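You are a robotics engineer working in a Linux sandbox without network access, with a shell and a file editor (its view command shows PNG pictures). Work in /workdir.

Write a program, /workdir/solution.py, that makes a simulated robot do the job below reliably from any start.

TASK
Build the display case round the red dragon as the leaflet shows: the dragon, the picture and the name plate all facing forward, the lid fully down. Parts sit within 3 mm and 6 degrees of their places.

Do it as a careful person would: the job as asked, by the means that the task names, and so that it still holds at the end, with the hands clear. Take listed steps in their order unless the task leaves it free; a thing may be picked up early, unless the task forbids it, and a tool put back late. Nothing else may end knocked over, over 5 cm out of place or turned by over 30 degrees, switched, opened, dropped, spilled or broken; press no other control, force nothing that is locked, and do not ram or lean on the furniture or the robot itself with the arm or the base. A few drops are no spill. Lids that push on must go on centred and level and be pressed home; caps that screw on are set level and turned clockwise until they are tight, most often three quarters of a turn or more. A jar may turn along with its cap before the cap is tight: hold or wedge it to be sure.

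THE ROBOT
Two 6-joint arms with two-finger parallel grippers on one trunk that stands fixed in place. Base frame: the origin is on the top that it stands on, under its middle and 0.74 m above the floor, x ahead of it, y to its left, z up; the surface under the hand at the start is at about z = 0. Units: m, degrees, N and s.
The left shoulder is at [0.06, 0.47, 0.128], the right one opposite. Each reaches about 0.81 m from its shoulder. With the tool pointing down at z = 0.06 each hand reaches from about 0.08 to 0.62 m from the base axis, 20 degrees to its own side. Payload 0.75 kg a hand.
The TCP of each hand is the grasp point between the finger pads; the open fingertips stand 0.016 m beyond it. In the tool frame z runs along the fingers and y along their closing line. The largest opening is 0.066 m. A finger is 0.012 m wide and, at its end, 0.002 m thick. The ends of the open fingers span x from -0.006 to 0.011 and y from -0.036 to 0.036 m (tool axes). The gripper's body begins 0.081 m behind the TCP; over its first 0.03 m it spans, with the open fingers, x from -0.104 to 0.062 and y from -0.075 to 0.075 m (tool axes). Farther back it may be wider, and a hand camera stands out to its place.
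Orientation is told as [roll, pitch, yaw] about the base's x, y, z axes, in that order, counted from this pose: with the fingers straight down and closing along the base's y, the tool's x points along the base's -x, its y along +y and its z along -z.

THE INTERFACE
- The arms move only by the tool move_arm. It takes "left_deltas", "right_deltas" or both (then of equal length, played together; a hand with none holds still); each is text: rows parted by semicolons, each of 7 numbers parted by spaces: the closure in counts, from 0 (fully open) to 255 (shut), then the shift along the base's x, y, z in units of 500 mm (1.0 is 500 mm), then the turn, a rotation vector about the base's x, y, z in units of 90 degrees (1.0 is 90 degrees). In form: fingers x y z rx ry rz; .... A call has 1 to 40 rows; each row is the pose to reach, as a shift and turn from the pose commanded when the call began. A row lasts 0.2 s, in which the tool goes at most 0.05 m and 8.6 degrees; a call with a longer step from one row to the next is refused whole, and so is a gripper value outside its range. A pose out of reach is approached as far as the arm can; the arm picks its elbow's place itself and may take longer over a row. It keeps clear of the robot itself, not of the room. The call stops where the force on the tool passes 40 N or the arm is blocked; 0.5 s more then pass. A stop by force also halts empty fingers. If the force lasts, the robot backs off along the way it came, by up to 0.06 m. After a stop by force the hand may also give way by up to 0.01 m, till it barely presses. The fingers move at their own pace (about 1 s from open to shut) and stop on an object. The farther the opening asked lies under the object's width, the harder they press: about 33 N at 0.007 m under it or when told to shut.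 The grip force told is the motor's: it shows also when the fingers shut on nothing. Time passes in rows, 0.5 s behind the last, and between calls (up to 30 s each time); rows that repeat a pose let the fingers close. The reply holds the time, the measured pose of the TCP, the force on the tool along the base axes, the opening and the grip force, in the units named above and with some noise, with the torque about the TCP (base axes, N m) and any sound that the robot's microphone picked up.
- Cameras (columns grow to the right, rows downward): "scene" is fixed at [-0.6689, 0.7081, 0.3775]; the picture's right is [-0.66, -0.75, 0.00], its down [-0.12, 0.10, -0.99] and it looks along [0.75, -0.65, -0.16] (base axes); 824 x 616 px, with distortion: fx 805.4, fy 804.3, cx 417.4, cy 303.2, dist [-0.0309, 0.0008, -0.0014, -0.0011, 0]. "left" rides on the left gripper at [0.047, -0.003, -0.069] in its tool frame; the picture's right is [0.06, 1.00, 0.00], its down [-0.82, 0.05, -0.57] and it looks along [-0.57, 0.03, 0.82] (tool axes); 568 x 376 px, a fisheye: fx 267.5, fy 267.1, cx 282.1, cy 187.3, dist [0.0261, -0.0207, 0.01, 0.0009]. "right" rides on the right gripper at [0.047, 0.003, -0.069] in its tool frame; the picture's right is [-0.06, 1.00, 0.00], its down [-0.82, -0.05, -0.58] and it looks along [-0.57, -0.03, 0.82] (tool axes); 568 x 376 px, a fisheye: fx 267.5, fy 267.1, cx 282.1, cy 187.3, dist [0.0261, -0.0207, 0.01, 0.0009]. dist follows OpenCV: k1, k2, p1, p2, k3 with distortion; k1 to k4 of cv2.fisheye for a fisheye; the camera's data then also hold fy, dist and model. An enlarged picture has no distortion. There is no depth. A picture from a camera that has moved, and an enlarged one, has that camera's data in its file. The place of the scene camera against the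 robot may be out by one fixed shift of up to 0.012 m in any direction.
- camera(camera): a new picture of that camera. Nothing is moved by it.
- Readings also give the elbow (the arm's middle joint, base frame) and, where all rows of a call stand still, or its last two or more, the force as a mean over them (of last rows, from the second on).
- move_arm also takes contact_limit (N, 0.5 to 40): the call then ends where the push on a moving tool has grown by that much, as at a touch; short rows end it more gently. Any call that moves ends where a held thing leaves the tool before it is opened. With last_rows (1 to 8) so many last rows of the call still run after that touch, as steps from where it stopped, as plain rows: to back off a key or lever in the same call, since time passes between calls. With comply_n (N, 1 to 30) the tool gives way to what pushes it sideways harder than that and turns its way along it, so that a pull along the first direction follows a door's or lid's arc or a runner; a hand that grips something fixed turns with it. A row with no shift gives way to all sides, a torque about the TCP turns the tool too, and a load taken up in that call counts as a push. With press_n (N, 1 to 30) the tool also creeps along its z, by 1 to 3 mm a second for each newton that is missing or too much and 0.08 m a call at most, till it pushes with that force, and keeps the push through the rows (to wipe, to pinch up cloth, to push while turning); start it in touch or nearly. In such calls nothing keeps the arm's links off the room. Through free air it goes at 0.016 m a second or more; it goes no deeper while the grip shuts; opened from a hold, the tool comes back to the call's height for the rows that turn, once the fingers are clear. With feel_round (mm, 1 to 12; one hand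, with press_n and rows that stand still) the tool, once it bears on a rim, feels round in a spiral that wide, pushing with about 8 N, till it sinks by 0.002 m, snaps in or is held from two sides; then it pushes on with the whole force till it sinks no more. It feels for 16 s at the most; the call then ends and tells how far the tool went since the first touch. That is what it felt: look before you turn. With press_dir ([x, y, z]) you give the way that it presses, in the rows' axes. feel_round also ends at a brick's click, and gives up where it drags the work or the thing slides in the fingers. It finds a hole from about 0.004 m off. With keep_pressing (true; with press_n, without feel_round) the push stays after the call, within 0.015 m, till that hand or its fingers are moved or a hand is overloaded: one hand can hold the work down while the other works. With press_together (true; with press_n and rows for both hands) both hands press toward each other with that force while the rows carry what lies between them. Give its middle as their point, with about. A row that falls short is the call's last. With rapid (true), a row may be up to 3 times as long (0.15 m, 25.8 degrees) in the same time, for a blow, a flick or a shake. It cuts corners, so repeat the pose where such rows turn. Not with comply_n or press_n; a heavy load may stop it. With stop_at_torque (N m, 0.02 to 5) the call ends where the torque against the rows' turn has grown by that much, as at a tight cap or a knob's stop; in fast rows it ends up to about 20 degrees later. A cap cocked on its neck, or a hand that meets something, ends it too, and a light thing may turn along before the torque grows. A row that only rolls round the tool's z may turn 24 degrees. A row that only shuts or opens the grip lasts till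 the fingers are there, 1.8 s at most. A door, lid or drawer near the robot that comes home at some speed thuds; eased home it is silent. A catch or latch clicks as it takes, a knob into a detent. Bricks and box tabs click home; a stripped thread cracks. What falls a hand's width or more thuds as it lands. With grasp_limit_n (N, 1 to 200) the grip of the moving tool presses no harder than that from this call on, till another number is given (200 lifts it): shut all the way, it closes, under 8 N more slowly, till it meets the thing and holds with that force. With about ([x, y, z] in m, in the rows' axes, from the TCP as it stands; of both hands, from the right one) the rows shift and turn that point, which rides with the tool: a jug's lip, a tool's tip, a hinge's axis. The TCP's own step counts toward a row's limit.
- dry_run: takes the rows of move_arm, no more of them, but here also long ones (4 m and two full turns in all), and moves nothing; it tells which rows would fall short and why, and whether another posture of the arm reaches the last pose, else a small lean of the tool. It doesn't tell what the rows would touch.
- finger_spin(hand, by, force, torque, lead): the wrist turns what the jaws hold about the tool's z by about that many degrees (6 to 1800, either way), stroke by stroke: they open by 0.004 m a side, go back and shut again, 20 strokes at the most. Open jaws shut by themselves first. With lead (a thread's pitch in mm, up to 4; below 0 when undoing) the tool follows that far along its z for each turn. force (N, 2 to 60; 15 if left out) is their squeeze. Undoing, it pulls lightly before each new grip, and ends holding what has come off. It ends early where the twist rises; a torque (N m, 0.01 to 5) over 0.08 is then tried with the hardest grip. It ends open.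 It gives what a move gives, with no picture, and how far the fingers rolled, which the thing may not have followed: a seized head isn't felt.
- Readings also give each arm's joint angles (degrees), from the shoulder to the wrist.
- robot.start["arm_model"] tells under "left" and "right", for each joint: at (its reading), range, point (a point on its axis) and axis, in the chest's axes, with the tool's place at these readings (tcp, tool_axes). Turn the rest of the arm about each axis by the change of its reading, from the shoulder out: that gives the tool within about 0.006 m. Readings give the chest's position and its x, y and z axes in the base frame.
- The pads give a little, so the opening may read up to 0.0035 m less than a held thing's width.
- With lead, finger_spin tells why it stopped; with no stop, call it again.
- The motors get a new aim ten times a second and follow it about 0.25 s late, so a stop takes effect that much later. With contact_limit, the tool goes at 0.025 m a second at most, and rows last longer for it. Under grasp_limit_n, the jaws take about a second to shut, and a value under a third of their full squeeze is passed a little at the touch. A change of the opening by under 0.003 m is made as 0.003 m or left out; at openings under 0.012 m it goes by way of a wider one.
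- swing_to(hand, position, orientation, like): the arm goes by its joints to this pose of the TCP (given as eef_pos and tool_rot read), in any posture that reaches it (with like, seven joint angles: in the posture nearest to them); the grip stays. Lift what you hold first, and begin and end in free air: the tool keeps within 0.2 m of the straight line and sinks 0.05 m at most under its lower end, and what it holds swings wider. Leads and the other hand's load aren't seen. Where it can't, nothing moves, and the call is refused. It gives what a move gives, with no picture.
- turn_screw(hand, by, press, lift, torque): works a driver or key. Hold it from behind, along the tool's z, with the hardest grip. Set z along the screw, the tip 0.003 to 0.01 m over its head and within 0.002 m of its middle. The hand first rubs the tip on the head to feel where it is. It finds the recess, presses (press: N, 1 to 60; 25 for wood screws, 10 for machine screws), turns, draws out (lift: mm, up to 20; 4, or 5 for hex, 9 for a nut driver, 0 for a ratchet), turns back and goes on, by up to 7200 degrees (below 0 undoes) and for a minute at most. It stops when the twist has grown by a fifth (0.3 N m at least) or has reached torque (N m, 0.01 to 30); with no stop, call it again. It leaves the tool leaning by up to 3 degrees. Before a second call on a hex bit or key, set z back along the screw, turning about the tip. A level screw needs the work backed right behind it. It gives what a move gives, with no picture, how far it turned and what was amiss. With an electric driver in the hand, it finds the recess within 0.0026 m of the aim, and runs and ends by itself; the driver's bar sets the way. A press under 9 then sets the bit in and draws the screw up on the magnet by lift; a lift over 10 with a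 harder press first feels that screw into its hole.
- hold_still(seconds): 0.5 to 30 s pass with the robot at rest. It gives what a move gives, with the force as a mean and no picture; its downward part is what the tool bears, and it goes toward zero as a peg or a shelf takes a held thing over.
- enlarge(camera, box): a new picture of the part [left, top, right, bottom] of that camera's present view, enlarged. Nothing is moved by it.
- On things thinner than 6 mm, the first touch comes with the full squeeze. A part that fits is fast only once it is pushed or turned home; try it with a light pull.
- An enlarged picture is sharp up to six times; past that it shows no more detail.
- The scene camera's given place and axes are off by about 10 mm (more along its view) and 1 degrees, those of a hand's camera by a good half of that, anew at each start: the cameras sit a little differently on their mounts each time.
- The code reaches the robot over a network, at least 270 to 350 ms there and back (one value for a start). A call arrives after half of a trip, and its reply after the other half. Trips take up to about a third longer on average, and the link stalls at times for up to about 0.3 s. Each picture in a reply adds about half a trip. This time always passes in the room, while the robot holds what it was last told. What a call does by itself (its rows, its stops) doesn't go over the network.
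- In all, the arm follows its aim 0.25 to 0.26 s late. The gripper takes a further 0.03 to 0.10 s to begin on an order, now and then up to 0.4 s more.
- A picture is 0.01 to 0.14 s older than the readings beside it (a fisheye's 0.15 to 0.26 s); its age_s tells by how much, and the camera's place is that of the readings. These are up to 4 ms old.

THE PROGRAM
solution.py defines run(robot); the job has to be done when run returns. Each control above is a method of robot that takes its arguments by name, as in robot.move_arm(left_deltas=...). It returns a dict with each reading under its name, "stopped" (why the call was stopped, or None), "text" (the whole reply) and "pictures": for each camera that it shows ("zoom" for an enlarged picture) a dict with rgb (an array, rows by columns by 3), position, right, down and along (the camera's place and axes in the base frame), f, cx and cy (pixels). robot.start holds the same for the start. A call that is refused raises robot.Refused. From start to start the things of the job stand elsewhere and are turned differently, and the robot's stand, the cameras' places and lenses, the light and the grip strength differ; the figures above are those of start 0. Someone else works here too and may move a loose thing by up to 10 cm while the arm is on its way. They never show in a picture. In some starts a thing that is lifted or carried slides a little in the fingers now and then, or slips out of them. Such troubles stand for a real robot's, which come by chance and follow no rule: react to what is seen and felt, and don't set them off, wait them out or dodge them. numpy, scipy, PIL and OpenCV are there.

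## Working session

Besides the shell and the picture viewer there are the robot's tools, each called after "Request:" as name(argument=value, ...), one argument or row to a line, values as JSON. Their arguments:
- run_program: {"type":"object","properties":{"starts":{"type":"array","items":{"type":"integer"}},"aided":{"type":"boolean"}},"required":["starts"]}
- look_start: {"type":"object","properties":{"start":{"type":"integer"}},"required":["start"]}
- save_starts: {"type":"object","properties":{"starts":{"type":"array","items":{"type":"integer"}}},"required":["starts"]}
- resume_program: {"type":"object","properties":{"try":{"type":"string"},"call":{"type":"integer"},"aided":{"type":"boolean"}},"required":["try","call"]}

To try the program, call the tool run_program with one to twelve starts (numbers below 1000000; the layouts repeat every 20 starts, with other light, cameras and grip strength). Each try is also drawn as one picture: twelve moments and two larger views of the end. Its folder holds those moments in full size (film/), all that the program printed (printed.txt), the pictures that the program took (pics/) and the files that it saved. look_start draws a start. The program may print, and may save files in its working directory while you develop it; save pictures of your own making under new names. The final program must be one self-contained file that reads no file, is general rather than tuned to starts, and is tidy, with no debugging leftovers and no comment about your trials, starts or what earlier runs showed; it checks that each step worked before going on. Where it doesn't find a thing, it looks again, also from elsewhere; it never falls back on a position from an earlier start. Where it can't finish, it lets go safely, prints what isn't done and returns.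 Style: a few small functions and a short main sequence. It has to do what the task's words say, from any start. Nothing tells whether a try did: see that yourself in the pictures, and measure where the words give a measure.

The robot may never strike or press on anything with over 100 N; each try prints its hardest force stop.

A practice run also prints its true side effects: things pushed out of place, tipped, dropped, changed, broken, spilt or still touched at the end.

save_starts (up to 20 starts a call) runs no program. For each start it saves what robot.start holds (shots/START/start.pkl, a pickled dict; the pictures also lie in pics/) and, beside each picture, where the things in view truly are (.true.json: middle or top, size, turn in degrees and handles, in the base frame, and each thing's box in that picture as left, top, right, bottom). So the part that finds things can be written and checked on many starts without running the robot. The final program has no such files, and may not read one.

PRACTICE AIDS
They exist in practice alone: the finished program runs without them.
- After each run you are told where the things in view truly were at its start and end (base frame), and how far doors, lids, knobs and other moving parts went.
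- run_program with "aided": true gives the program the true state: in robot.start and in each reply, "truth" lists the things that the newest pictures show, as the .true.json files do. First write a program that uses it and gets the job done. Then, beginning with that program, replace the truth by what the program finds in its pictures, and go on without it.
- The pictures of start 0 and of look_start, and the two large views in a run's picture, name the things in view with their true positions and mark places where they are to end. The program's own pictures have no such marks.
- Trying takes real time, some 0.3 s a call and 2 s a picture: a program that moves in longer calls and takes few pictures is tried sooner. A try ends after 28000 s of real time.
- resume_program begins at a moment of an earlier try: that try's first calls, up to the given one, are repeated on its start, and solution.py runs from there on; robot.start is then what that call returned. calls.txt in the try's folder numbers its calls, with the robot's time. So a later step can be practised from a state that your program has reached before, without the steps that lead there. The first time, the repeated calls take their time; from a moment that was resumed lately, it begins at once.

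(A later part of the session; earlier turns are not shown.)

```bash
cd /workdir && cat src/a_head.py src/b_world.py src/c_view.py src/d_fit.py
```

```text
"""Build the display case round the red dragon.

The hand cameras locate themselves on the cutting mat's grid, which calibrates each arm as it works.
Poses are 4x4 matrices in the mat's frame: origin on the table under the mat's middle, x away from
the robot, z up. Every part's own frame is upright and faces -x once the part is in its place.
"""
import contextlib
import itertools

import cv2
import numpy as np
from numpy.linalg import inv, norm
from scipy import ndimage, sparse
from scipy.sparse import csgraph
from scipy.spatial import ConvexHull
from scipy.spatial.transform import Rotation

MM = 0.001
DEG = np.pi / 180


class Failed(Exception):
    """A step didn't work."""


# ---------------------------------------------------------------- poses

def rigid(shift=(0, 0, 0), turn=(0, 0, 0)):
    """Poses from shifts and rotation vectors."""
    shift, turn = np.broadcast_arrays(np.asarray(shift, float), np.asarray(turn, float))
    pose = np.zeros(shift.shape[:-1] + (4, 4))
    pose[..., :3, :3] = Rotation.from_rotvec(turn.reshape(-1, 3).copy()).as_matrix().reshape(turn.shape + (3,))
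    pose[..., :3, 3] = shift
    pose[..., 3, 3] = 1
    return pose


def turned(axes, *degrees):
    """A turn about the named axes, the leftmost outermost."""
    return rigid(turn=Rotation.from_euler(axes.upper(), [degrees], degrees=True).as_rotvec()[0])


def raised(pose, height):
    return rigid((0, 0, height)) @ pose


def backed(tool, distance):
    return tool @ rigid((0, 0, -distance))


def offset(pose, origin):
    """Shift and rotation vector that lead from origin to pose."""
    turn = pose[..., :3, :3] @ np.swapaxes(origin[..., :3, :3], -1, -2)
    vector = Rotation.from_matrix(turn.reshape(-1, 3, 3)).as_rotvec().reshape(turn.shape[:-1])
    return np.concatenate([pose[..., :3, 3] - origin[..., :3, 3], vector], -1)


def nudged(pose, step):
    """The pose after a shift and a turn about its own origin."""
    step = np.asarray(step, float)
    moved = rigid(turn=step[..., 3:]) @ pose
    moved[..., :3, 3] = pose[..., :3, 3] + step[..., :3]
    return moved


def carry(pose, points):
    """Points given in a pose's frame, seen from outside it."""
    return points @ np.swapaxes(pose[..., :3, :3], -1, -2) + pose[..., None, :3, 3]


def unit(vectors):
    return vectors / np.maximum(norm(vectors, axis=-1, keepdims=True), 1e-12)


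def tilt(pose):
    """Angle between a pose's z axis and straight up."""
    return np.arccos(np.clip(pose[..., 2, 2], -1, 1))


# ---------------------------------------------------------------- the kit and the robot's bulk

MAT_HALF, MAT_TOP = np.array([140, 290]) * MM, 8 * MM
GRID, BOLD_LINE = 10 * MM, np.array([29.85, 29.77]) * MM
DECK, POST_TOP, CASE_X, GROOVE = 38 * MM, 138 * MM, 10 * MM, 49.5 * MM
DOWN = turned('y', 180)


def block(low, high, frame=np.eye(4), rounding=0):
    """An obstacle: a box between two corners (mm), grown by a rounding."""
    low, high = np.array(low) * MM, np.array(high) * MM
    return inv(frame @ rigid((low + high) / 2)), (high - low) / 2, rounding * MM


GROUND = [block((-2000, -2000, -100), (2000, 2000, 0)), block((-140, -290, -9), (140, 290, 8))]
LEAFLET = block((0, -300, -20), (150, 300, 310), rigid((0.155, 0, 0)) @ turned('y', 25))
RACKS = [block((-99, 150, 0), (99, 220, 32)), block((-80, -245, 0), (-60, -205, 14))]
PANE_RACKS = rigid([(x * MM, 185 * MM, MAT_TOP) for x in (90, 30, -30, -90)]) @ turned('y', -1)
LOOSE_THINGS = block((-2000, -2000, -200), (2000, 2000, 115))


def robot_blocks(base):
    """The robot's mast and the feet of its arms."""
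    mast = base @ rigid((0.008, 0, 0.09)) @ turned('y', -18.3)
    foot = [block((-17, -42, 0), (17, 42, 62), base @ turned('z', angle)) for angle in (0, 45, 90, 135)]
    arms = [block((-130, y, 0), (60, y, 30), base, 100) for y in (-470, 470)]
    return foot + arms + [block((0, 0, 0), (0, 0, 800), mast, 18), block((0, 0, 0), (0, 0, 75), base, 34)]


def hand_balls(gap):
    """Balls (x, y, z, radius) that fill the gripper, in the tool's frame."""
    balls = [(50, 0, -78, 16), (30, 0, -88, 8), (-90, 0, -118, 29), (-55, 0, -122, 24), (-12, 0, -115, 30),
             (0, 0, -150, 36), (0, 0, -195, 38)]
    balls += [(x, y, -88, 15) for x in (-11, 9) for y in range(-64, 65, 16)]
    for z, width, radius in ((14, 6, 2), (9, 8, 3), (2, 11, 4.5), (-7, 14, 6.5), (-17, 18, 8.5),
                             (-29, 22, 10), (-48, 29, 12), (-65, 23, 12)):
        balls += [(x * (width - radius), y * (gap / MM / 2 + radius), z, radius) for x in (-1, 1) for y in (-1, 1)]
    return np.array(balls) * MM


def clearance(poses, balls, blocks):
    """For each pose, the least distance from the balls that it carries to the blocks."""
    centres = carry(poses, balls[:, :3]).reshape(-1, 3).T.astype(np.float32)
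    least = np.full(centres.shape[1], np.inf, np.float32)
    for into, half, rounding in blocks:
        out = abs(np.float32(into[:3, :3]) @ centres + np.float32(into[:3, 3:])) - np.float32(half[:, None])
        least = np.minimum(least, np.sqrt((np.maximum(out, 0) ** 2).sum(0)) + np.minimum(out.max(0), 0) - rounding)
    return (least.reshape(*poses.shape[:-2], len(balls)) - balls[:, 3]).min(-1)


# ---------------------------------------------------------------- pictures

NEAR_VIEW, WIDE_VIEW = (142, 0, 426, 188), (71, 0, 497, 282)
COLOURS = {
    'dark': lambda r, g, b: [(4.2 - np.maximum(r, g)) / 2],
    'red': lambda r, g, b: [(r - g - 0.7 * (g - b) - 0.5) / 0.7],
    'white': lambda r, g, b: [(0.3 - r + b) / 0.3, (0.2 - g + r) / 0.4, (g - 4.2) / 0.8],
    'brass': lambda r, g, b: [(g - b - 0.8 * np.maximum(r - g, 0) - 0.48) / 0.6],
    'wood': lambda r, g, b: [(r - g - 0.03) / 0.4, (0.9 - r + g) / 0.3, (g - 2.8) / 0.5],
    'grey': lambda r, g, b: [(0.2 - abs(g - r)) / 0.3],
}


def camera_pose(picture):
    axes = np.array([picture['right'], picture['down'], picture['along']]).T
    return rigid(picture['position'], Rotation.from_matrix(axes).as_rotvec())


class View:
    """An undistorted picture and the pose of its camera."""

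    def __init__(self, picture, pose, hiders=()):
        self.hiders, self.likenesses = list(hiders), {}
        self.rgb = picture['rgb'].astype(np.float32)
        self.log = np.log(cv2.GaussianBlur(self.rgb, (0, 0), 1.0) + 6)
        self.focal, self.centre = picture['f'], np.array([picture['cx'], picture['cy']])
        self.pose = pose

    def project(self, points):
        local = (points - self.pose[:3, 3]) @ self.pose[:3, :3]
        return self.centre + self.focal * local[..., :2] / np.maximum(local[..., 2:], 5 * MM)

    def rays(self, pixels):
        """Lines of sight in the camera's frame."""
        flat = (pixels - self.centre) / self.focal
        return np.concatenate([flat, np.ones_like(flat[..., :1])], -1)

    def on_level(self, pixels, height):
        rays = self.rays(pixels) @ self.pose[:3, :3].T
        return self.pose[:3, 3] + rays * (height - self.pose[2, 3]) / np.minimum(rays[..., 2:], -1e-3)

    def shows(self, pixels, border=2):
        return ((pixels >= border) & (pixels < np.array(self.rgb.shape[1::-1]) - 1 - border)).all(-1)

    def likeness(self, colour):
        """How much each pixel looks like a colour, from 0 to 1."""
        if colour not in self.likenesses:
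            margins = COLOURS[colour](*np.moveaxis(self.log, -1, 0))
            self.likenesses[colour] = np.clip(0.5 + np.min(margins, axis=0), 0, 1)
        return self.likenesses[colour]

    def teal(self):
        red, green, blue = np.moveaxis(self.log, -1, 0)
        return (green - red > 0.18) & (blue - red > 0.1) & (abs(blue - green) < 0.3)


def sample(image, pixels):
    """Interpolated values at a 2-D array of pixels."""
    return cv2.remap(image, pixels.astype(np.float32), None, cv2.INTER_LINEAR, borderMode=cv2.BORDER_REPLICATE)


def grid_marks(view):
    """Points on the mat's lines: their rays, the mat axis that each one fixes, and their contrast."""
    mat = cv2.morphologyEx(view.teal().astype(np.uint8), cv2.MORPH_CLOSE, np.ones((5, 5)))
    mat = cv2.erode(mat, np.ones((9, 9)), borderValue=0) > 0
    if mat.sum() < 4000:
        raise Failed('the mat is not in view')
    grey = cv2.GaussianBlur(np.log(view.rgb @ np.float32([0.5, 0.35, 0.15]) + 10), (0, 0), 1.3)
    gy, gx = np.gradient(grey)
    (gxy, gxx), gyy = np.gradient(gx), np.gradient(gy, axis=0)
    spread = np.hypot((gxx - gyy) / 2, gxy)
    ridge = np.maximum(spread - (gxx + gyy) / 2, 1e-6)
    angle = np.arctan2(*(cv2.GaussianBlur(part * ridge, (0, 0), 2) for part in (-2 * gxy, gyy - gxx))) / 2
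    across = np.stack([np.cos(angle), np.sin(angle)], -1)
    crest = (gx * across[..., 0] + gy * across[..., 1]) / ridge
    found = mat & (abs(crest) < 0.55) & (ridge > 1.5 * np.median(spread[mat])) & (spread > 0.3 * ridge)
    pixels = np.argwhere(found)[:, ::-1] + crest[found, None] * across[found]
    spots = view.on_level(pixels, MAT_TOP)
    run = abs(view.on_level(pixels + across[found] @ [[0, 1], [-1, 0]], MAT_TOP) - spots)[:, :2]
    good = (run.min(1) < 0.45 * run.max(1)) & (unit(spots - view.pose[:3, 3])[:, 2] < -0.4)
    axis = run.argmin(1)[good]
    if np.bincount(axis, minlength=2).min() < 100:
        raise Failed('too few of the mat\'s lines are in view')
    return view.rays(pixels[good]), axis, ridge[found][good]


def search_grid(guess, rays, axis, weight, doubt):
    """The camera pose near the guess, up to whole squares, that makes the marks most periodic."""
    height = guess[2, 3] - MAT_TOP
    scales = height + np.arange(-0.2 * doubt, 0.2 * doubt, 1.5 * MM)
    shears = np.arange(-1.5 * doubt * height, 1.5 * doubt * height, 1.5 * MM)
    groups = [group[::len(group) // 500 + 1] for group in (np.flatnonzero(axis == k) for k in (0, 1))]
    best, pose = 0, guess
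    for lean in itertools.product(np.arange(-doubt, doubt + 1e-6, 1.25 * DEG), repeat=2):
        leaning, waves = nudged(guess, (0, 0, 0, *lean, 0)), []
        for k, group in enumerate(groups):
            sight = rays[group] @ leaning[:3, :3].T
            phase = 2j * np.pi / GRID * sight[:, :2] / sight[:, 2:]
            share = weight[group] / weight[group].sum()
            waves.append(np.exp(np.outer(scales, phase[:, k])) * share
                         @ np.exp(np.outer(phase[:, 1 - k], shears * (2 * k - 1))))
        power = abs(waves[0]) + abs(waves[1])
        if power.max() > best:
            best, (i, j) = power.max(), np.unravel_index(power.argmax(), power.shape)
            pose = rigid(turn=(0, 0, np.arctan2(shears[j], scales[i]))) @ leaning
            pose[:2, 3] = np.angle([wave[i, j] for wave in waves]) * GRID / (2 * np.pi)
            pose[2, 3] = np.hypot(scales[i], shears[j]) + MAT_TOP
    return pose


def locate_camera(view, doubt):
    """The camera's pose from the mat's grid, and the root of its information matrix."""
    rays, axis, contrast = grid_marks(view)
    weight = np.minimum(contrast / np.percentile(contrast, 80), 1) ** 2
    pose = search_grid(view.pose, rays, axis, weight, doubt)
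    for scale in np.array([2, 2, 1.5, 1, 1, 0.7, 0.5, 0.4, 0.3, 0.3]) * MM:
        sight, height = rays @ pose[:3, :3].T, pose[2, 3] - MAT_TOP
        slope = -sight[np.arange(len(axis)), axis] / sight[:, 2]
        place = (pose[axis, 3] + height * slope) / GRID
        miss = (place - place.round()) * GRID
        by_shift = np.eye(3)[axis] + np.outer(slope, (0, 0, 1))
        jacobian = np.hstack([by_shift, np.cross(sight, by_shift) * -height / sight[:, 2:]])
        weighted = jacobian.T * weight * unit(sight)[:, 2] ** 2 / (1 + (miss / scale) ** 2) ** 2
        pose = nudged(pose, -np.linalg.solve(weighted @ jacobian, weighted @ miss))
    on_line = abs(miss) < 0.8 * MM
    for k in (0, 1):
        mine = on_line & (axis == k)
        line = place[mine].round().astype(int) % 5
        boldness = np.bincount(line, contrast[mine], 5) / (np.bincount(line, minlength=5) + 5)
        if weight[mine].sum() < 0.7 * weight[axis == k].sum() or boldness.max() < 1.2 * np.sort(boldness)[-2]:
            raise Failed('the mat\'s grid is unclear')
        pose[k, 3] += BOLD_LINE[k] - GRID * boldness.argmax()
        pose[k, 3] += 5 * GRID * np.round((view.pose[k, 3] - pose[k, 3]) / (5 * GRID))
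    return pose, np.linalg.cholesky(weighted @ jacobian).T / (2 * MM)


def mat_middle(view):
    """Where the mat's outline best covers the teal in a view."""
    cell = 4 * MM
    x, y = np.meshgrid(np.arange(-0.5, 0.5, cell), np.arange(-0.8, 0.8, cell), indexing='ij')
    spots = np.stack([x + view.pose[0, 3], y + view.pose[1, 3], np.full_like(x, MAT_TOP)], -1)
    pixels = view.project(spots)
    table = (view.log[..., 0] - view.log[..., 2] > 0.15) & (view.rgb[..., 0] > 90)
    votes = sample(view.teal() - np.float32(0.5) * table, pixels) * view.shows(pixels)
    cover = ndimage.uniform_filter(votes, (2 * MAT_HALF / cell).round().astype(int), mode='constant')
    if cover.max() < 0.1:
        raise Failed('the mat is not in view')
    return spots.reshape(-1, 3)[cover.argmax()] * (1, 1, 0)


# ---------------------------------------------------------------- fitting shapes to pictures

class Shape:
    """Convex solids, each a colour and its corners (mm), with marks along their edges."""

    def __init__(self, solids, spacing, tolerance=0.25):
        self.colours, self.tolerance = [colour for colour, _ in solids], tolerance * MM
        self.hulls = [ConvexHull(np.array(corners) * MM) for _, corners in solids]
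        marks, owners = [], []
        for index, hull in enumerate(self.hulls):
            for (face, k), other in np.ndenumerate(hull.neighbors):
                normals = hull.equations[[face, other], :3]
                if other > face and normals[0] @ normals[1] < 0.9995:
                    start, end = hull.points[np.delete(hull.simplices[face], k)]
                    count = int(norm(end - start) / (spacing * MM)) + 1
                    marks += [(start + (end - start) * (i + 0.5) / count, end - start, *normals) for i in range(count)]
                    owners += [index] * count
        self.marks, self.owners = np.swapaxes(marks, 0, 1), np.array(owners)
        faceted = np.array([len(hull.vertices) < 70 for hull in self.hulls])[owners]
        self.creases = faceted & ((self.marks[2] * self.marks[3]).sum(-1) < 0.75)

    def hides(self, eye, points):
        """Which points lie behind the shape as seen from the eye, all in the shape's frame."""
        hidden = np.zeros(len(points), bool)
        for hull in self.hulls:
            at_eye, at_points = (spot @ hull.equations[:, :3].T + hull.equations[:, 3] + 1e-5 for spot in (eye, points))
            cross = at_eye / (at_eye - at_points + 1e-12)
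            enters = at_eye > at_points
            hidden |= np.where(enters, cross, 0).max(1) < np.where(enters, 1, cross).min(1)
        return hidden

    def edges(self, view, pose, creases, hiders):
        """The visible marks: their places, the directions across their edges (outward), their solids."""
        points, tangents, *normals = self.marks
        eye = view.pose[None, :3, 3]
        local_eye = carry(inv(pose), eye)[0]
        sight = unit(points - local_eye)
        facing = -(normals * sight).sum(-1)
        seen = facing[0] * facing[1] < 0
        if creases:
            seen |= (facing.min(0) > 0.1) & self.creases
        seen = np.flatnonzero(seen & view.shows(view.project(carry(pose, points)), 4))
        for shape, place in [(self, pose), *hiders]:
            seen = seen[~shape.hides(carry(inv(place), eye)[0], carry(inv(place) @ pose, points[seen]))]
        across = unit(np.cross(sight[seen], tangents[seen]))
        across *= np.sign(((normals[0] + normals[1])[seen] * across).sum(-1, keepdims=True))
        return carry(pose, points[seen]), across @ pose[:3, :3].T, self.owners[seen]


def edge_candidates(view, shape, pose, reach, hiders):
    """For each visible mark: how a small move shifts it, and the offsets and strengths of nearby edges.

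    A wide search looks for where the solid's colour ends, a close one for any change of colour.
    """
    close = reach < 1.3 * MM
    points, across, owners = shape.edges(view, pose, close, hiders + view.hiders)
    if not len(points):
        return np.zeros((0, 6)), np.zeros((0, 3)), np.zeros((0, 3))
    pixels = view.project(points)
    along = unit(view.project(points + 1e-4 * np.cross(across, points - view.pose[:3, 3])) - pixels)
    normal = (view.project(points + 1e-5 * across) - pixels) / 1e-5
    normal -= along * (along * normal).sum(1, keepdims=True)
    density = norm(normal, axis=1, keepdims=True)
    steps = np.arange(-int(reach * np.median(density)) - 4, int(reach * np.median(density)) + 5)
    lines = pixels[:, None] + steps[:, None] * unit(normal)[:, None]
    if close:
        profile = sum(sample(view.rgb, lines + side * along[:, None]) for side in (-3, -1.5, 0, 1.5, 3)) / 5
        slope = norm(ndimage.gaussian_filter1d(profile, 0.9, 1, 1, mode='nearest'), axis=-1)
        slope /= 0.1 * profile.mean((1, 2))[:, None] + 2
    else:
        profiles = {colour: sample(view.likeness(colour), lines) for colour in set(shape.colours)}
        profile = np.array([profiles[shape.colours[owner]][k] for k, owner in enumerate(owners)])
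        slope = -ndimage.gaussian_filter1d(profile, 2, 1, 1, mode='nearest') / 0.08
    before, middle, after = slope[:, :-2], slope[:, 1:-1], slope[:, 2:]
    strength = np.maximum(middle, 0) ** 2 * (middle > before) * (middle >= after)
    place = steps[1:-1] + np.clip((after - before) / np.maximum(4 * middle - 2 * before - 2 * after, 1e-6), -1, 1)
    best = np.argsort(-strength, axis=1)[:, :3]
    place, strength = (np.take_along_axis(values, best, 1) for values in (place, strength))
    return np.hstack([across, np.cross(points - pose[:3, 3], across)]), place / density, strength / (1 + strength)


def fit(shape, guess, views, reaches, doubt, hiders=()):
    """The pose near the guess at which the shape's edges match the views, and the share that do.

    Reaches (mm) are the search widths, round by round; doubt is the guess's covariance.
    """
    pose, stiffness = guess, inv(doubt)
    for reach in np.array(reaches) * MM:
        found = [edge_candidates(view, shape, pose, reach, list(hiders)) for view in views]
        slopes, places, strengths = (np.vstack(values) for values in zip(*found))
        step, away = np.zeros(6), offset(pose, guess)
        for width in reach * np.array([0.6, 0.45, 0.35, 0.25, 0.2, 0.2]):
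            weights = strengths * np.exp(-0.5 * ((places - (slopes @ step)[:, None]) / width) ** 2)
            weights /= weights.sum(1, keepdims=True) + 0.2
            pull = stiffness * (2 * width) ** 2
            step = np.linalg.solve(slopes.T * weights.sum(1) @ slopes + pull,
                                   slopes.T @ (weights * places).sum(1) - pull @ away)
        pose = nudged(pose, step)
    misses = (places - (slopes @ step)[:, None]) / shape.tolerance
    hits = (np.minimum(3 * strengths, 1) * np.exp(-0.5 * misses ** 2)).max(1)
    return pose, hits.sum() / (len(hits) + 8)


def best_fit(shape, guesses, *rest):
    return max((fit(shape, guess, *rest) for guess in guesses), key=lambda found: found[1])


def spread(shift, turn, frame=np.eye(4)):
    """A pose's covariance from its doubts (mm, degrees) along a frame's axes."""
    scales = np.r_[np.broadcast_to(shift, 3) * MM, np.broadcast_to(turn, 3) * DEG]
    root = np.kron(np.eye(2), frame[:3, :3]) * scales
    return root @ root.T


def cuboid(xs, ys, zs):
    return np.array(list(itertools.product(xs, ys, zs)))


def lathe(profile, sides=16):
    """Corners of a solid of revolution with this profile of (radius, height)."""
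    angles = np.arange(sides) * 2 * np.pi / sides
    return np.array([(radius * np.sin(a), radius * np.cos(a), z) for radius, z in profile for a in angles])


def egg(middle, radii):
    return lathe([(np.sin(a), np.cos(a)) for a in np.linspace(0, np.pi, 9)], 10) * radii + middle


def finger_pair(solids, gap):
    return Shape([('dark', np.add(corners, (0, gap / MM / 2, 0)) * (1, side, 1))
                  for corners in solids for side in (1, -1)], 1 if len(solids) == 1 else 50)


FINGERTIP = [[(x, y, 15.5) for x in (8.4, -1.5) for y in (-0.1, 2)] + [(15.2, 16.2, -18), (-21.5, 5.45, -40)]]
FINGER_BULK = [[(x, y, 16.3) for x in (9.2, -2.3) for y in (-0.7, 3)]
               + [(x, y, -30) for x in (18.5, -19) for y in (3.8, 22.5)],
               [(x, y, -15) for x in (15, -12) for y in (3, 16)]
               + [(x, y, z) for x in (22, -30) for y, z in ((4, -35), (36, -28), (44, -45), (5, -70), (44, -70))]]
```

```bash
cd /workdir && cat src/e_arm.py src/f_plan.py
```

```text
# ---------------------------------------------------------------- the arms

JOINTS = [0, 1, 3, 4, 5, 6]
FRICTION = np.array([0.22, 0.55, 0.5, 0.07, 0.14, 0.28]) * DEG
SAG = np.array([0, 3.2, 1.7, 7, 3, 0]) * DEG
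FULL_GAP, LET_GO = 66 * MM, 12 * MM


class Chain:
    """Kinematics of one arm in the robot's base frame; joint angles may be stacked."""

    def __init__(self, model, chest):
        self.points = np.array(model['point'])[JOINTS] + chest
        self.axes = unit(np.array(model['axis'])[JOINTS])
        self.limits = np.radians(model['range'])[JOINTS]
        self.tool = rigid(np.add(model['tcp'], chest),
                          Rotation.from_matrix(np.transpose(model['tool_axes'])).as_rotvec())
        links = self.links(-np.radians(model['at'])[JOINTS])
        self.points = carry(links, self.points[:, None])[:, 0]
        self.axes = np.einsum('nij,nj->ni', links[:, :3, :3], self.axes)
        self.tool = links[-1] @ self.tool

    def links(self, angles):
        moves = rigid(self.points, angles[..., None] * self.axes) @ rigid(-self.points)
        for k in range(1, 6):
            moves[..., k, :, :] = moves[..., k - 1, :, :] @ moves[..., k, :, :]
        return moves

    def forward(self, angles):
        return self.links(angles)[..., -1, :, :] @ self.tool

    def levers(self, angles):
        """The lever arm of the hand's weight about each joint."""
        links = self.links(angles)
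        weight = carry(links[..., -1, :, :] @ self.tool, np.array([[0, 0, -0.12]]))
        axes = np.einsum('...nij,nj->...ni', links[..., :3, :3], self.axes)
        return np.cross(weight - carry(links, self.points[:, None])[..., 0, :], axes)[..., 2]

    def inverse(self, poses):
        """Joint angles, elbow up; a pose out of reach gets an elbow angle beyond its limit."""
        def angle(k, old, new):
            axis = self.axes[k]
            return np.arctan2(np.cross(old, new) @ axis, (old * new).sum(-1) - (old @ axis) * (new @ axis))

        def wrist_now():
            return carry(self.links(angles)[..., 2, :, :], self.points[4:5])[..., 0, :] - self.points[1]

        moves = poses @ inv(self.tool)
        wrist = carry(moves, self.points[4:5])[..., 0, :] - self.points[1]
        upper, fore = self.points[2] - self.points[1], self.points[4] - self.points[2]
        cosine = ((wrist ** 2).sum(-1) - upper @ upper - fore @ fore) / (2 * norm(upper) * norm(fore))
        angles = np.zeros(poses.shape[:-2] + (6,))
        angles[..., 2] = np.arccos(np.clip(cosine, -1, 1)) - angle(2, upper, fore)
        ahead = np.cross(self.axes[1], (0, 0, 1))
        in_plane = ahead * norm(wrist[..., :2], axis=-1, keepdims=True) + wrist * (0, 0, 1)
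        angles[..., 1] = angle(1, wrist_now(), in_plane)
        angles[..., 0] = angle(0, ahead, wrist)
        rest = (inv(self.links(angles)[..., 2, :, :]) @ moves)[..., :3, :3]
        roll = self.axes[3] * np.sign(self.axes[3] @ self.axes[5])
        angles[..., 4] = np.arccos(np.clip(rest @ self.axes[5] @ roll, -1, 1))
        angles[..., 3] = angle(3, np.cross(self.axes[4], self.axes[5]), rest @ self.axes[5])
        rest = (inv(self.links(angles)[..., 4, :, :]) @ moves)[..., :3, :3]
        angles[..., 5] = angle(5, self.axes[4], rest @ self.axes[4])
        return angles

    def slack(self, angles):
        """How far the joints are from their limits, a straight elbow and a straight wrist."""
        low = np.maximum(self.limits[:, 0], np.radians([-175, -104, 30, -120, 12, -175]))
        return np.minimum(angles - low, self.limits[:, 1] - angles).min(-1) - 3 * DEG


class Calibration:
    """Where a hand truly is: errors of the base, the joints' zeros, their flex and the gripper's seat."""
    SPREAD = np.r_[[30 * MM] * 3, [1 * DEG] * 3, [3 * DEG] * 6, [1.5 * DEG] * 6, [0.7 * MM] * 3, [0.3 * DEG] * 3]

    def __init__(self, chain):
        self.chain, self.base, self.errors, self.fixes = chain, np.eye(4), np.zeros(24), []

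    def ends(self, errors):
        return self.base @ rigid(errors[:3], errors[3:6]), rigid(errors[18:21], errors[21:])

    def tool(self, angles, errors=None):
        errors = self.errors if errors is None else errors
        stand, seat = self.ends(errors)
        return stand @ self.chain.forward(angles + errors[6:12] + errors[12:18] * self.chain.levers(angles)) @ seat

    def angles(self, poses):
        stand, seat = self.ends(self.errors)
        bent = self.chain.inverse(inv(stand) @ poses @ inv(seat))
        return bent - self.errors[6:12] - self.errors[12:18] * self.chain.levers(bent - self.errors[6:12])

    def add(self, angles, eye, camera, information):
        """Refit to one more located camera pose; fixes from like postures count most."""
        self.fixes.append((angles, camera, inv(information.T @ information)))
        postures, cameras, spreads = map(np.array, zip(*self.fixes))
        distance = 0.1 + np.minimum(norm(postures - angles, axis=1) * 3, 1)
        distance[:-1] += 0.2
        spreads = spreads + distance[:, None, None] ** 2 * np.diag(np.repeat([0.4 * MM, 0.1 * DEG], 3) ** 2)
        whiten = inv(np.linalg.cholesky(spreads))

        def misfit(errors):
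            miss = offset(self.tool(postures, errors) @ eye, cameras)
            return np.r_[(whiten @ miss[..., None]).ravel(), errors / self.SPREAD]

        for _ in range(3):
            now = misfit(self.errors)
            slopes = np.array([misfit(self.errors + step) - now for step in np.eye(24) * 1e-5]).T / 1e-5
            self.errors = self.errors - np.linalg.lstsq(slopes, now, rcond=None)[0]


class Hand:
    """One arm with its gripper and camera, steered by true poses in the mat's frame."""

    def __init__(self, robot, side):
        self.robot, self.side = robot, side
        self.chain = Chain(robot.start['arm_model'][side], np.array(robot.start['chest position']))
        self.read(robot.start)
        at_start = self.chain.forward(np.radians(robot.start['arm_model'][side]['at'])[JOINTS])
        self.model = Calibration(self.chain)
        self.lens = robot.start['pictures'][side]
        self.eye = self.told_eye = inv(at_start) @ camera_pose(self.lens)
        self.opening, self.load, self.grip, self.hold = FULL_GAP, None, None, None
        self.forget_command()

    def read(self, reply):
        told = turned('zyx', *reply[self.side + '_tool_rot'][::-1]) @ DOWN
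        told[:3, 3] = reply[self.side + '_eef_pos']
        self.angles = self.chain.inverse(told)
        self.gap = reply[self.side + '_finger_gap']

    def forget_command(self):
        self.drift, self.target = np.zeros(6), self.angles
        self.command = self.aim(self.angles)

    def aim(self, angles):
        """The pose to command so that the soft, sticking joints come to rest at these angles."""
        return self.chain.forward(angles + FRICTION * self.drift - SAG * self.chain.levers(angles))

    @property
    def pose(self):
        return self.model.tool(self.angles)

    @property
    def aimed(self):
        return self.model.tool(self.target)

    @property
    def shoulder(self):
        return carry(self.model.base, self.chain.points)[1]

    def balls(self):
        own = hand_balls(max(self.gap, self.opening))
        return own if self.load is None else np.vstack([own, self.load.balls(self.hold)])

    def call(self, control, **arguments):
        try:
            return getattr(self.robot, control)(**arguments)
        except self.robot.Refused as refusal:
            raise Failed(f'{control} was refused: {refusal}') from refusal

    def send(self, aims, **options):
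        closure = 255 * (1 - self.opening / FULL_GAP)
        for some in np.split(np.array(aims), range(40, len(aims), 40)):
            rows = offset(some, self.command) / np.repeat([0.5, 90 * DEG], 3)
            text = '; '.join(' '.join([f'{closure:.0f}'] + [f'{value:.6f}' for value in row]) for row in rows)
            reply = self.call('move_arm', **{self.side + '_deltas': text}, **options)
            self.read(reply)
            self.command = some[-1]
            if reply['stopped']:
                self.forget_command()
                raise Failed(f'the {self.side} arm was stopped: {reply["stopped"]}')

    def play(self, path):
        """Move through joint angles, one row each; gives the miss at the end. A hindered arm goes back."""
        aims = [self.command]
        for angles in path:
            self.drift, self.target = np.clip(self.drift + (angles - self.target) / (0.05 * DEG), -1, 1), angles
            aims.append(self.aim(angles))
        self.send(aims[1:])
        miss = offset(self.pose, self.aimed)
        if norm(miss[:3]) > 20 * MM:
            self.send(aims[::-1])
            self.forget_command()
            raise Failed(f'the {self.side} arm fell short')
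        return miss

    def fingers(self, opening, force=200):
        self.opening = opening
        self.send([self.command], grasp_limit_n=force)

    def between(self, start, end, step):
        """Joint angles from start to end, in steps that move the tool no farther than given."""
        shares = np.linspace(0, 1, 9)[:, None]
        poses = self.chain.forward(start + shares * (end - start))
        moves = offset(poses[1:], poses[:-1]) * 8
        count = int(max(norm(moves[:, :3], axis=1).max() / step, norm(moves[:, 3:], axis=1).max() / (6.5 * DEG))) + 1
        return list(np.linspace(start, end, count + 1)[1:])

    def slide(self, goal):
        """Move along a straight line; gives the miss at the end."""
        move = offset(goal, self.aimed)
        count = int(max(norm(move[:3]) / (8 * MM), norm(move[3:]) / (6 * DEG))) + 1
        path = self.model.angles(nudged(self.aimed, np.linspace(0, move, count + 1)[1:]))
        if self.chain.slack(path).min() < -2.5 * DEG:
            raise Failed(f'the {self.side} arm cannot reach that far')
        return self.play(path)

    def approach(self, goal, lead):
        """Come to a goal close by as from a lead pose, with every joint moving, so that its friction is known."""
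        end = self.model.angles(goal)
        heading = end - self.model.angles(lead)
        start = end - np.sign(heading) * np.maximum(abs(heading), 0.15 * DEG + 0.8 * FRICTION)
        return self.play([*self.between(self.target, start, 15 * MM), *np.linspace(start, end, 4)])

    def settle(self, goal, lead, tolerance):
        """Come to a goal, making up for each miss, until it is within a slowly growing tolerance (mm).

        A hand that stays too high in spite of that bears on something, and is pressed no further.
        """
        high = 0
        for attempt in range(6):
            self.approach(nudged(goal, offset(lead, goal) / 3), lead)
            miss = self.slide(goal)
            if miss[2] > 0.85 * high > 2 * MM:
                return
            high = miss[2]
            self.command = nudged(self.command, miss * min(0.45 + norm(miss[:3]) / (10 * MM), 0.8))
            if norm(miss[:3] / MM / tolerance) < 1.25 ** attempt:
                return

    def stir(self):
        """Aim round a small circle; the arm is so soft that a load which bears on something is only nudged."""
        angles = np.arange(0, 361, 60) * DEG
        shifts = np.vstack([np.c_[np.cos(angles), np.sin(angles), 0 * angles], (0, 0, 0)]) * 3.7 * MM
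        self.play(self.model.angles(rigid(shifts) @ self.aimed))

    def look(self, box=NEAR_VIEW):
        picture = self.call('enlarge', camera=self.side, box=[int(edge) for edge in box])['pictures']['zoom']
        self.angles = self.chain.inverse(camera_pose(picture) @ inv(self.told_eye))
        return View(picture, self.pose @ self.eye, [(finger_pair(FINGER_BULK, self.gap), self.pose)])

    def look_at(self, point, radius):
        """An enlarged view of a ball round a point."""
        x, y, z = carry(inv(self.pose @ self.eye), point[None])[0]
        middle = unit(np.array([x, y])) * np.arctan2(np.hypot(x, y), z) * self.lens['f']
        half = np.clip(self.lens['f'] * radius / norm((x, y, z)), 45, 140) * np.array([1, 0.66])
        middle = np.clip(middle + (self.lens['cx'], self.lens['cy']), half, self.lens['rgb'].shape[1::-1] - half)
        return self.look((*(middle - half), *(middle + half)))

    def fix(self, box=NEAR_VIEW):
        """Look, and calibrate on the mat's grid if it shows; from low down, a big jump means miscounted lines."""
        view, doubt = self.look(box), (2.5 if len(self.model.fixes) > 2 else 8.75) * DEG
        with contextlib.suppress(Failed, np.linalg.LinAlgError):
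            camera, information = locate_camera(view, doubt)
            if view.pose[2, 3] > 150 * MM or norm((camera - view.pose)[:3, 3]) < 5 * MM:
                self.model.add(self.angles, self.eye, camera, information)
                view.pose = self.pose @ self.eye
        return view


# ---------------------------------------------------------------- getting about

class Bench:
    """Both hands and what is known of the plinth and the parts."""

    def __init__(self, robot, plinth, parts):
        self.hands, self.plinth, self.parts = [Hand(robot, 'left'), Hand(robot, 'right')], plinth, parts

    def known(self, *without):
        return [thing for thing in (self.plinth, *self.parts) if thing.pose is not None and thing not in without]

    def ground(self):
        return GROUND + ([] if self.plinth.pose is None else [block(*self.plinth.box, self.plinth.pose)])

    def blocks(self, hand, without=None):
        """What stands on the ground."""
        return sum((thing.blocks() for thing in self.known(without)), [LEAFLET, *RACKS, *robot_blocks(hand.model.base)])

    def hiders(self, *without):
        return [(thing.shape, thing.pose) for thing in self.known(*without) if thing.colour]

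    def other(self, hand):
        return self.hands[hand is self.hands[0]]


def detours(hand, start, goal, level):
    """A lattice of poses round the joints' straight way: along it, toward the shoulder and upward."""
    spine = hand.model.tool(np.array([start] + hand.between(start, hand.model.angles(goal), 20 * MM)))
    if level:
        ups = unit(np.linspace(spine[0, 2, :3], spine[-1, 2, :3], len(spine)))
        ups = np.einsum('nij,nj->ni', spine[:, :3, :3], ups)
        turn = unit(np.cross(ups, (0, 0, 1))) * np.arccos(np.clip(ups[:, 2:], -1, 1))
        spine = nudged(spine, np.hstack([0 * turn, turn]))
    inward = unit((hand.shoulder - spine[:, :3, 3]) * (1, 1, 0))[:, None, None]
    shifts = inward * np.arange(-3, 9)[:, None, None] + np.outer(np.arange(-1, 11), (0, 0, 1))
    return rigid(20 * MM * shifts) @ spine[:, None, None], (0, 3, 1), (len(spine) - 1, 3, 1)


def cheapest_way(angles, toll, first, last):
    """The joint angles along the cheapest way through a lattice with a toll on each node, if any."""
    nodes = np.pad(np.arange(toll.size).reshape(toll.shape), 1, 'edge')
    onward = np.lib.stride_tricks.sliding_window_view(nodes, (3, 3, 3)).ravel()
    here, onward = np.unique([np.arange(toll.size).repeat(27), onward], axis=1)
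    first, last = (np.ravel_multi_index(node, toll.shape) for node in (first, last))
    angles, toll = angles.reshape(-1, 6), toll.ravel()
    length = norm(angles[onward] - angles[here], axis=1) + 1e-4
    price = length * (toll[here] + toll[onward])
    usable = np.isfinite(price) & (length < 30 * DEG)
    graph = sparse.csr_matrix((price[usable], (here[usable], onward[usable])), (toll.size, toll.size))
    before, way = csgraph.dijkstra(graph, indices=first, return_predecessors=True)[1], [last]
    while before[way[-1]] >= 0:
        way.append(before[way[-1]])
    return angles[way[::-1]] if way[-1] == first else None


def free_way(bench, hand, start, goal, balls, load=None):
    """Joint angles that bring a hand's balls from start to a pose without touching anything, if any."""
    blocks = bench.ground() + bench.blocks(hand, load)
    poses, first, last = detours(hand, start, goal, load is not None)
    ends = np.array([poses[first], poses[last]])
    end_room = clearance(ends, balls, blocks)

    def spare(poses, margin):
        away = norm(poses[..., None, :2, 3] - ends[:, :2, 3], axis=-1)
        room = clearance(poses, balls, blocks)
        return np.where(room > np.minimum((end_room - 3 * MM + 0.1 * away).min(-1), margin), room, -np.inf)

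    angles = hand.model.angles(poses)
    reachable = hand.chain.slack(angles) > -2 * DEG
    reachable[first] = True
    toll, poses = np.full(reachable.shape, np.inf), poses[reachable]
    low = np.clip(-clearance(poses, balls, [LOOSE_THINGS]) / (30 * MM), 0, 2)
    toll[reachable] = 1 + low + (np.minimum(spare(poses, 8 * MM) - 30 * MM, 0) / (7 * MM)) ** 2
    way = cheapest_way(angles, toll, first, last)
    if way is not None and np.isfinite(spare(hand.model.tool(np.linspace(way[:-1], way[1:], 4)), 4 * MM)).all():
        return [step for a, b in zip(way, way[1:]) for step in hand.between(a, b, 38 * MM)]
    return None


def travel(bench, hand, goal):
    way = free_way(bench, hand, hand.angles, goal, hand.balls(), hand.load)
    if way is None:
        raise Failed(f'the {hand.side} arm has no free way')
    hand.play(way)


def park(bench, hand):
    """Move a hand out to its own side."""
    goal = hand.model.tool(np.radians([5, -22, 102, 0, 100, 5]))
    if norm(goal[:3, 3] - hand.pose[:3, 3]) > 30 * MM:
        travel(bench, hand, goal)


def find_fingers(hand, views):
    """Find the camera's true place on the gripper from the fingertips in its pictures."""
    for view in views:
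        view.pose, view.hiders = np.eye(4), []
    guesses = inv(hand.told_eye) @ rigid([(-0.7 * z * MM, y * MM, z * MM) for y in (-4, 4) for z in (-9, 0, 9)])
    tool, match = best_fit(finger_pair(FINGERTIP, hand.gap), guesses, views,
                           (14, 8, 4, 2, 1.2, 0.8, 0.5, 0.4), spread(5, 0.6))
    if match < 0.5:
        raise Failed('the fingertips are unclear')
    hand.eye = inv(tool)


def calibrate(hand):
    """Tie a hand's fingers to its camera and its camera to the mat, from high above the table."""
    inward = 1 if hand.side == 'right' else -1
    views = [hand.look(), hand.look(WIDE_VIEW)]
    for x, y in ((0.27, 0.17), (0.33, 0.2), (0.2, 0.15), (0.28, 0.32)):
        above = hand.chain.inverse(rigid((x, -inward * y, 0.26)) @ DOWN)
        hand.play(hand.between(hand.angles, above, 35 * MM))
        try:
            whole, near = hand.look((0, 0, *hand.lens['rgb'].shape[1::-1])), hand.look()
            views += [near, hand.look(WIDE_VIEW)]
            whole.pose, information = locate_camera(near, 8.75 * DEG)
            camera = rigid(-np.round(mat_middle(whole) / (5 * GRID)) * 5 * GRID) @ whole.pose
            find_fingers(hand, views)
        except Failed:
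            continue
        hand.model.base = rigid((camera - hand.pose @ hand.eye)[:3, 3] * (1, 1, 0))
        hand.model.add(hand.angles, hand.eye, camera, information)
        return
    raise Failed(f'the {hand.side} camera could not be calibrated')


def view_from(bench, hand, point, distance, slant=0, bearing=None):
    """Put the hand's camera at about this distance from a point, off the vertical by slant (degrees)."""
    eye = hand.eye
    sight = unit(eye[:3, :3] @ (0, -0.62, 1))
    grid = np.array(list(itertools.product((1, 1.15, 1.35), (slant, slant + 12, abs(slant - 12), slant + 25),
                                           range(0, 360, 20), range(0, 360, 20))), float)
    scale, lean, side, yaw = grid.T
    flat = np.stack([-np.sin(side * DEG), np.cos(side * DEG), 0 * side], -1)
    poses = rigid(point, flat * lean[:, None] * DEG) @ rigid(turn=np.outer(yaw * DEG, (0, 0, 1))) @ DOWN
    poses = poses @ rigid(-eye[:3, 3] - np.outer(distance * scale, sight))
    angles = hand.model.angles(poses)
    cost = 3 * scale + abs(lean - slant) / 15 + 0.4 * norm(angles - hand.angles, axis=1)
    if bearing is not None:
        cost += 3 * (1 - np.cos((side - bearing) * DEG))
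    usable = np.flatnonzero(hand.chain.slack(angles) > 2 * DEG)
    usable = usable[clearance(poses[usable], hand.balls(), [LOOSE_THINGS]) > -15 * MM]
    usable = usable[clearance(poses[usable], hand.balls(), bench.blocks(hand)) > 20 * MM]
    for k in usable[np.argsort(cost[usable])][:60:6]:
        way = free_way(bench, hand, hand.angles, poses[k], hand.balls())
        if way is not None:
            hand.play(way)
            return hand.fix()
    raise Failed(f'the {hand.side} camera cannot look there')
```

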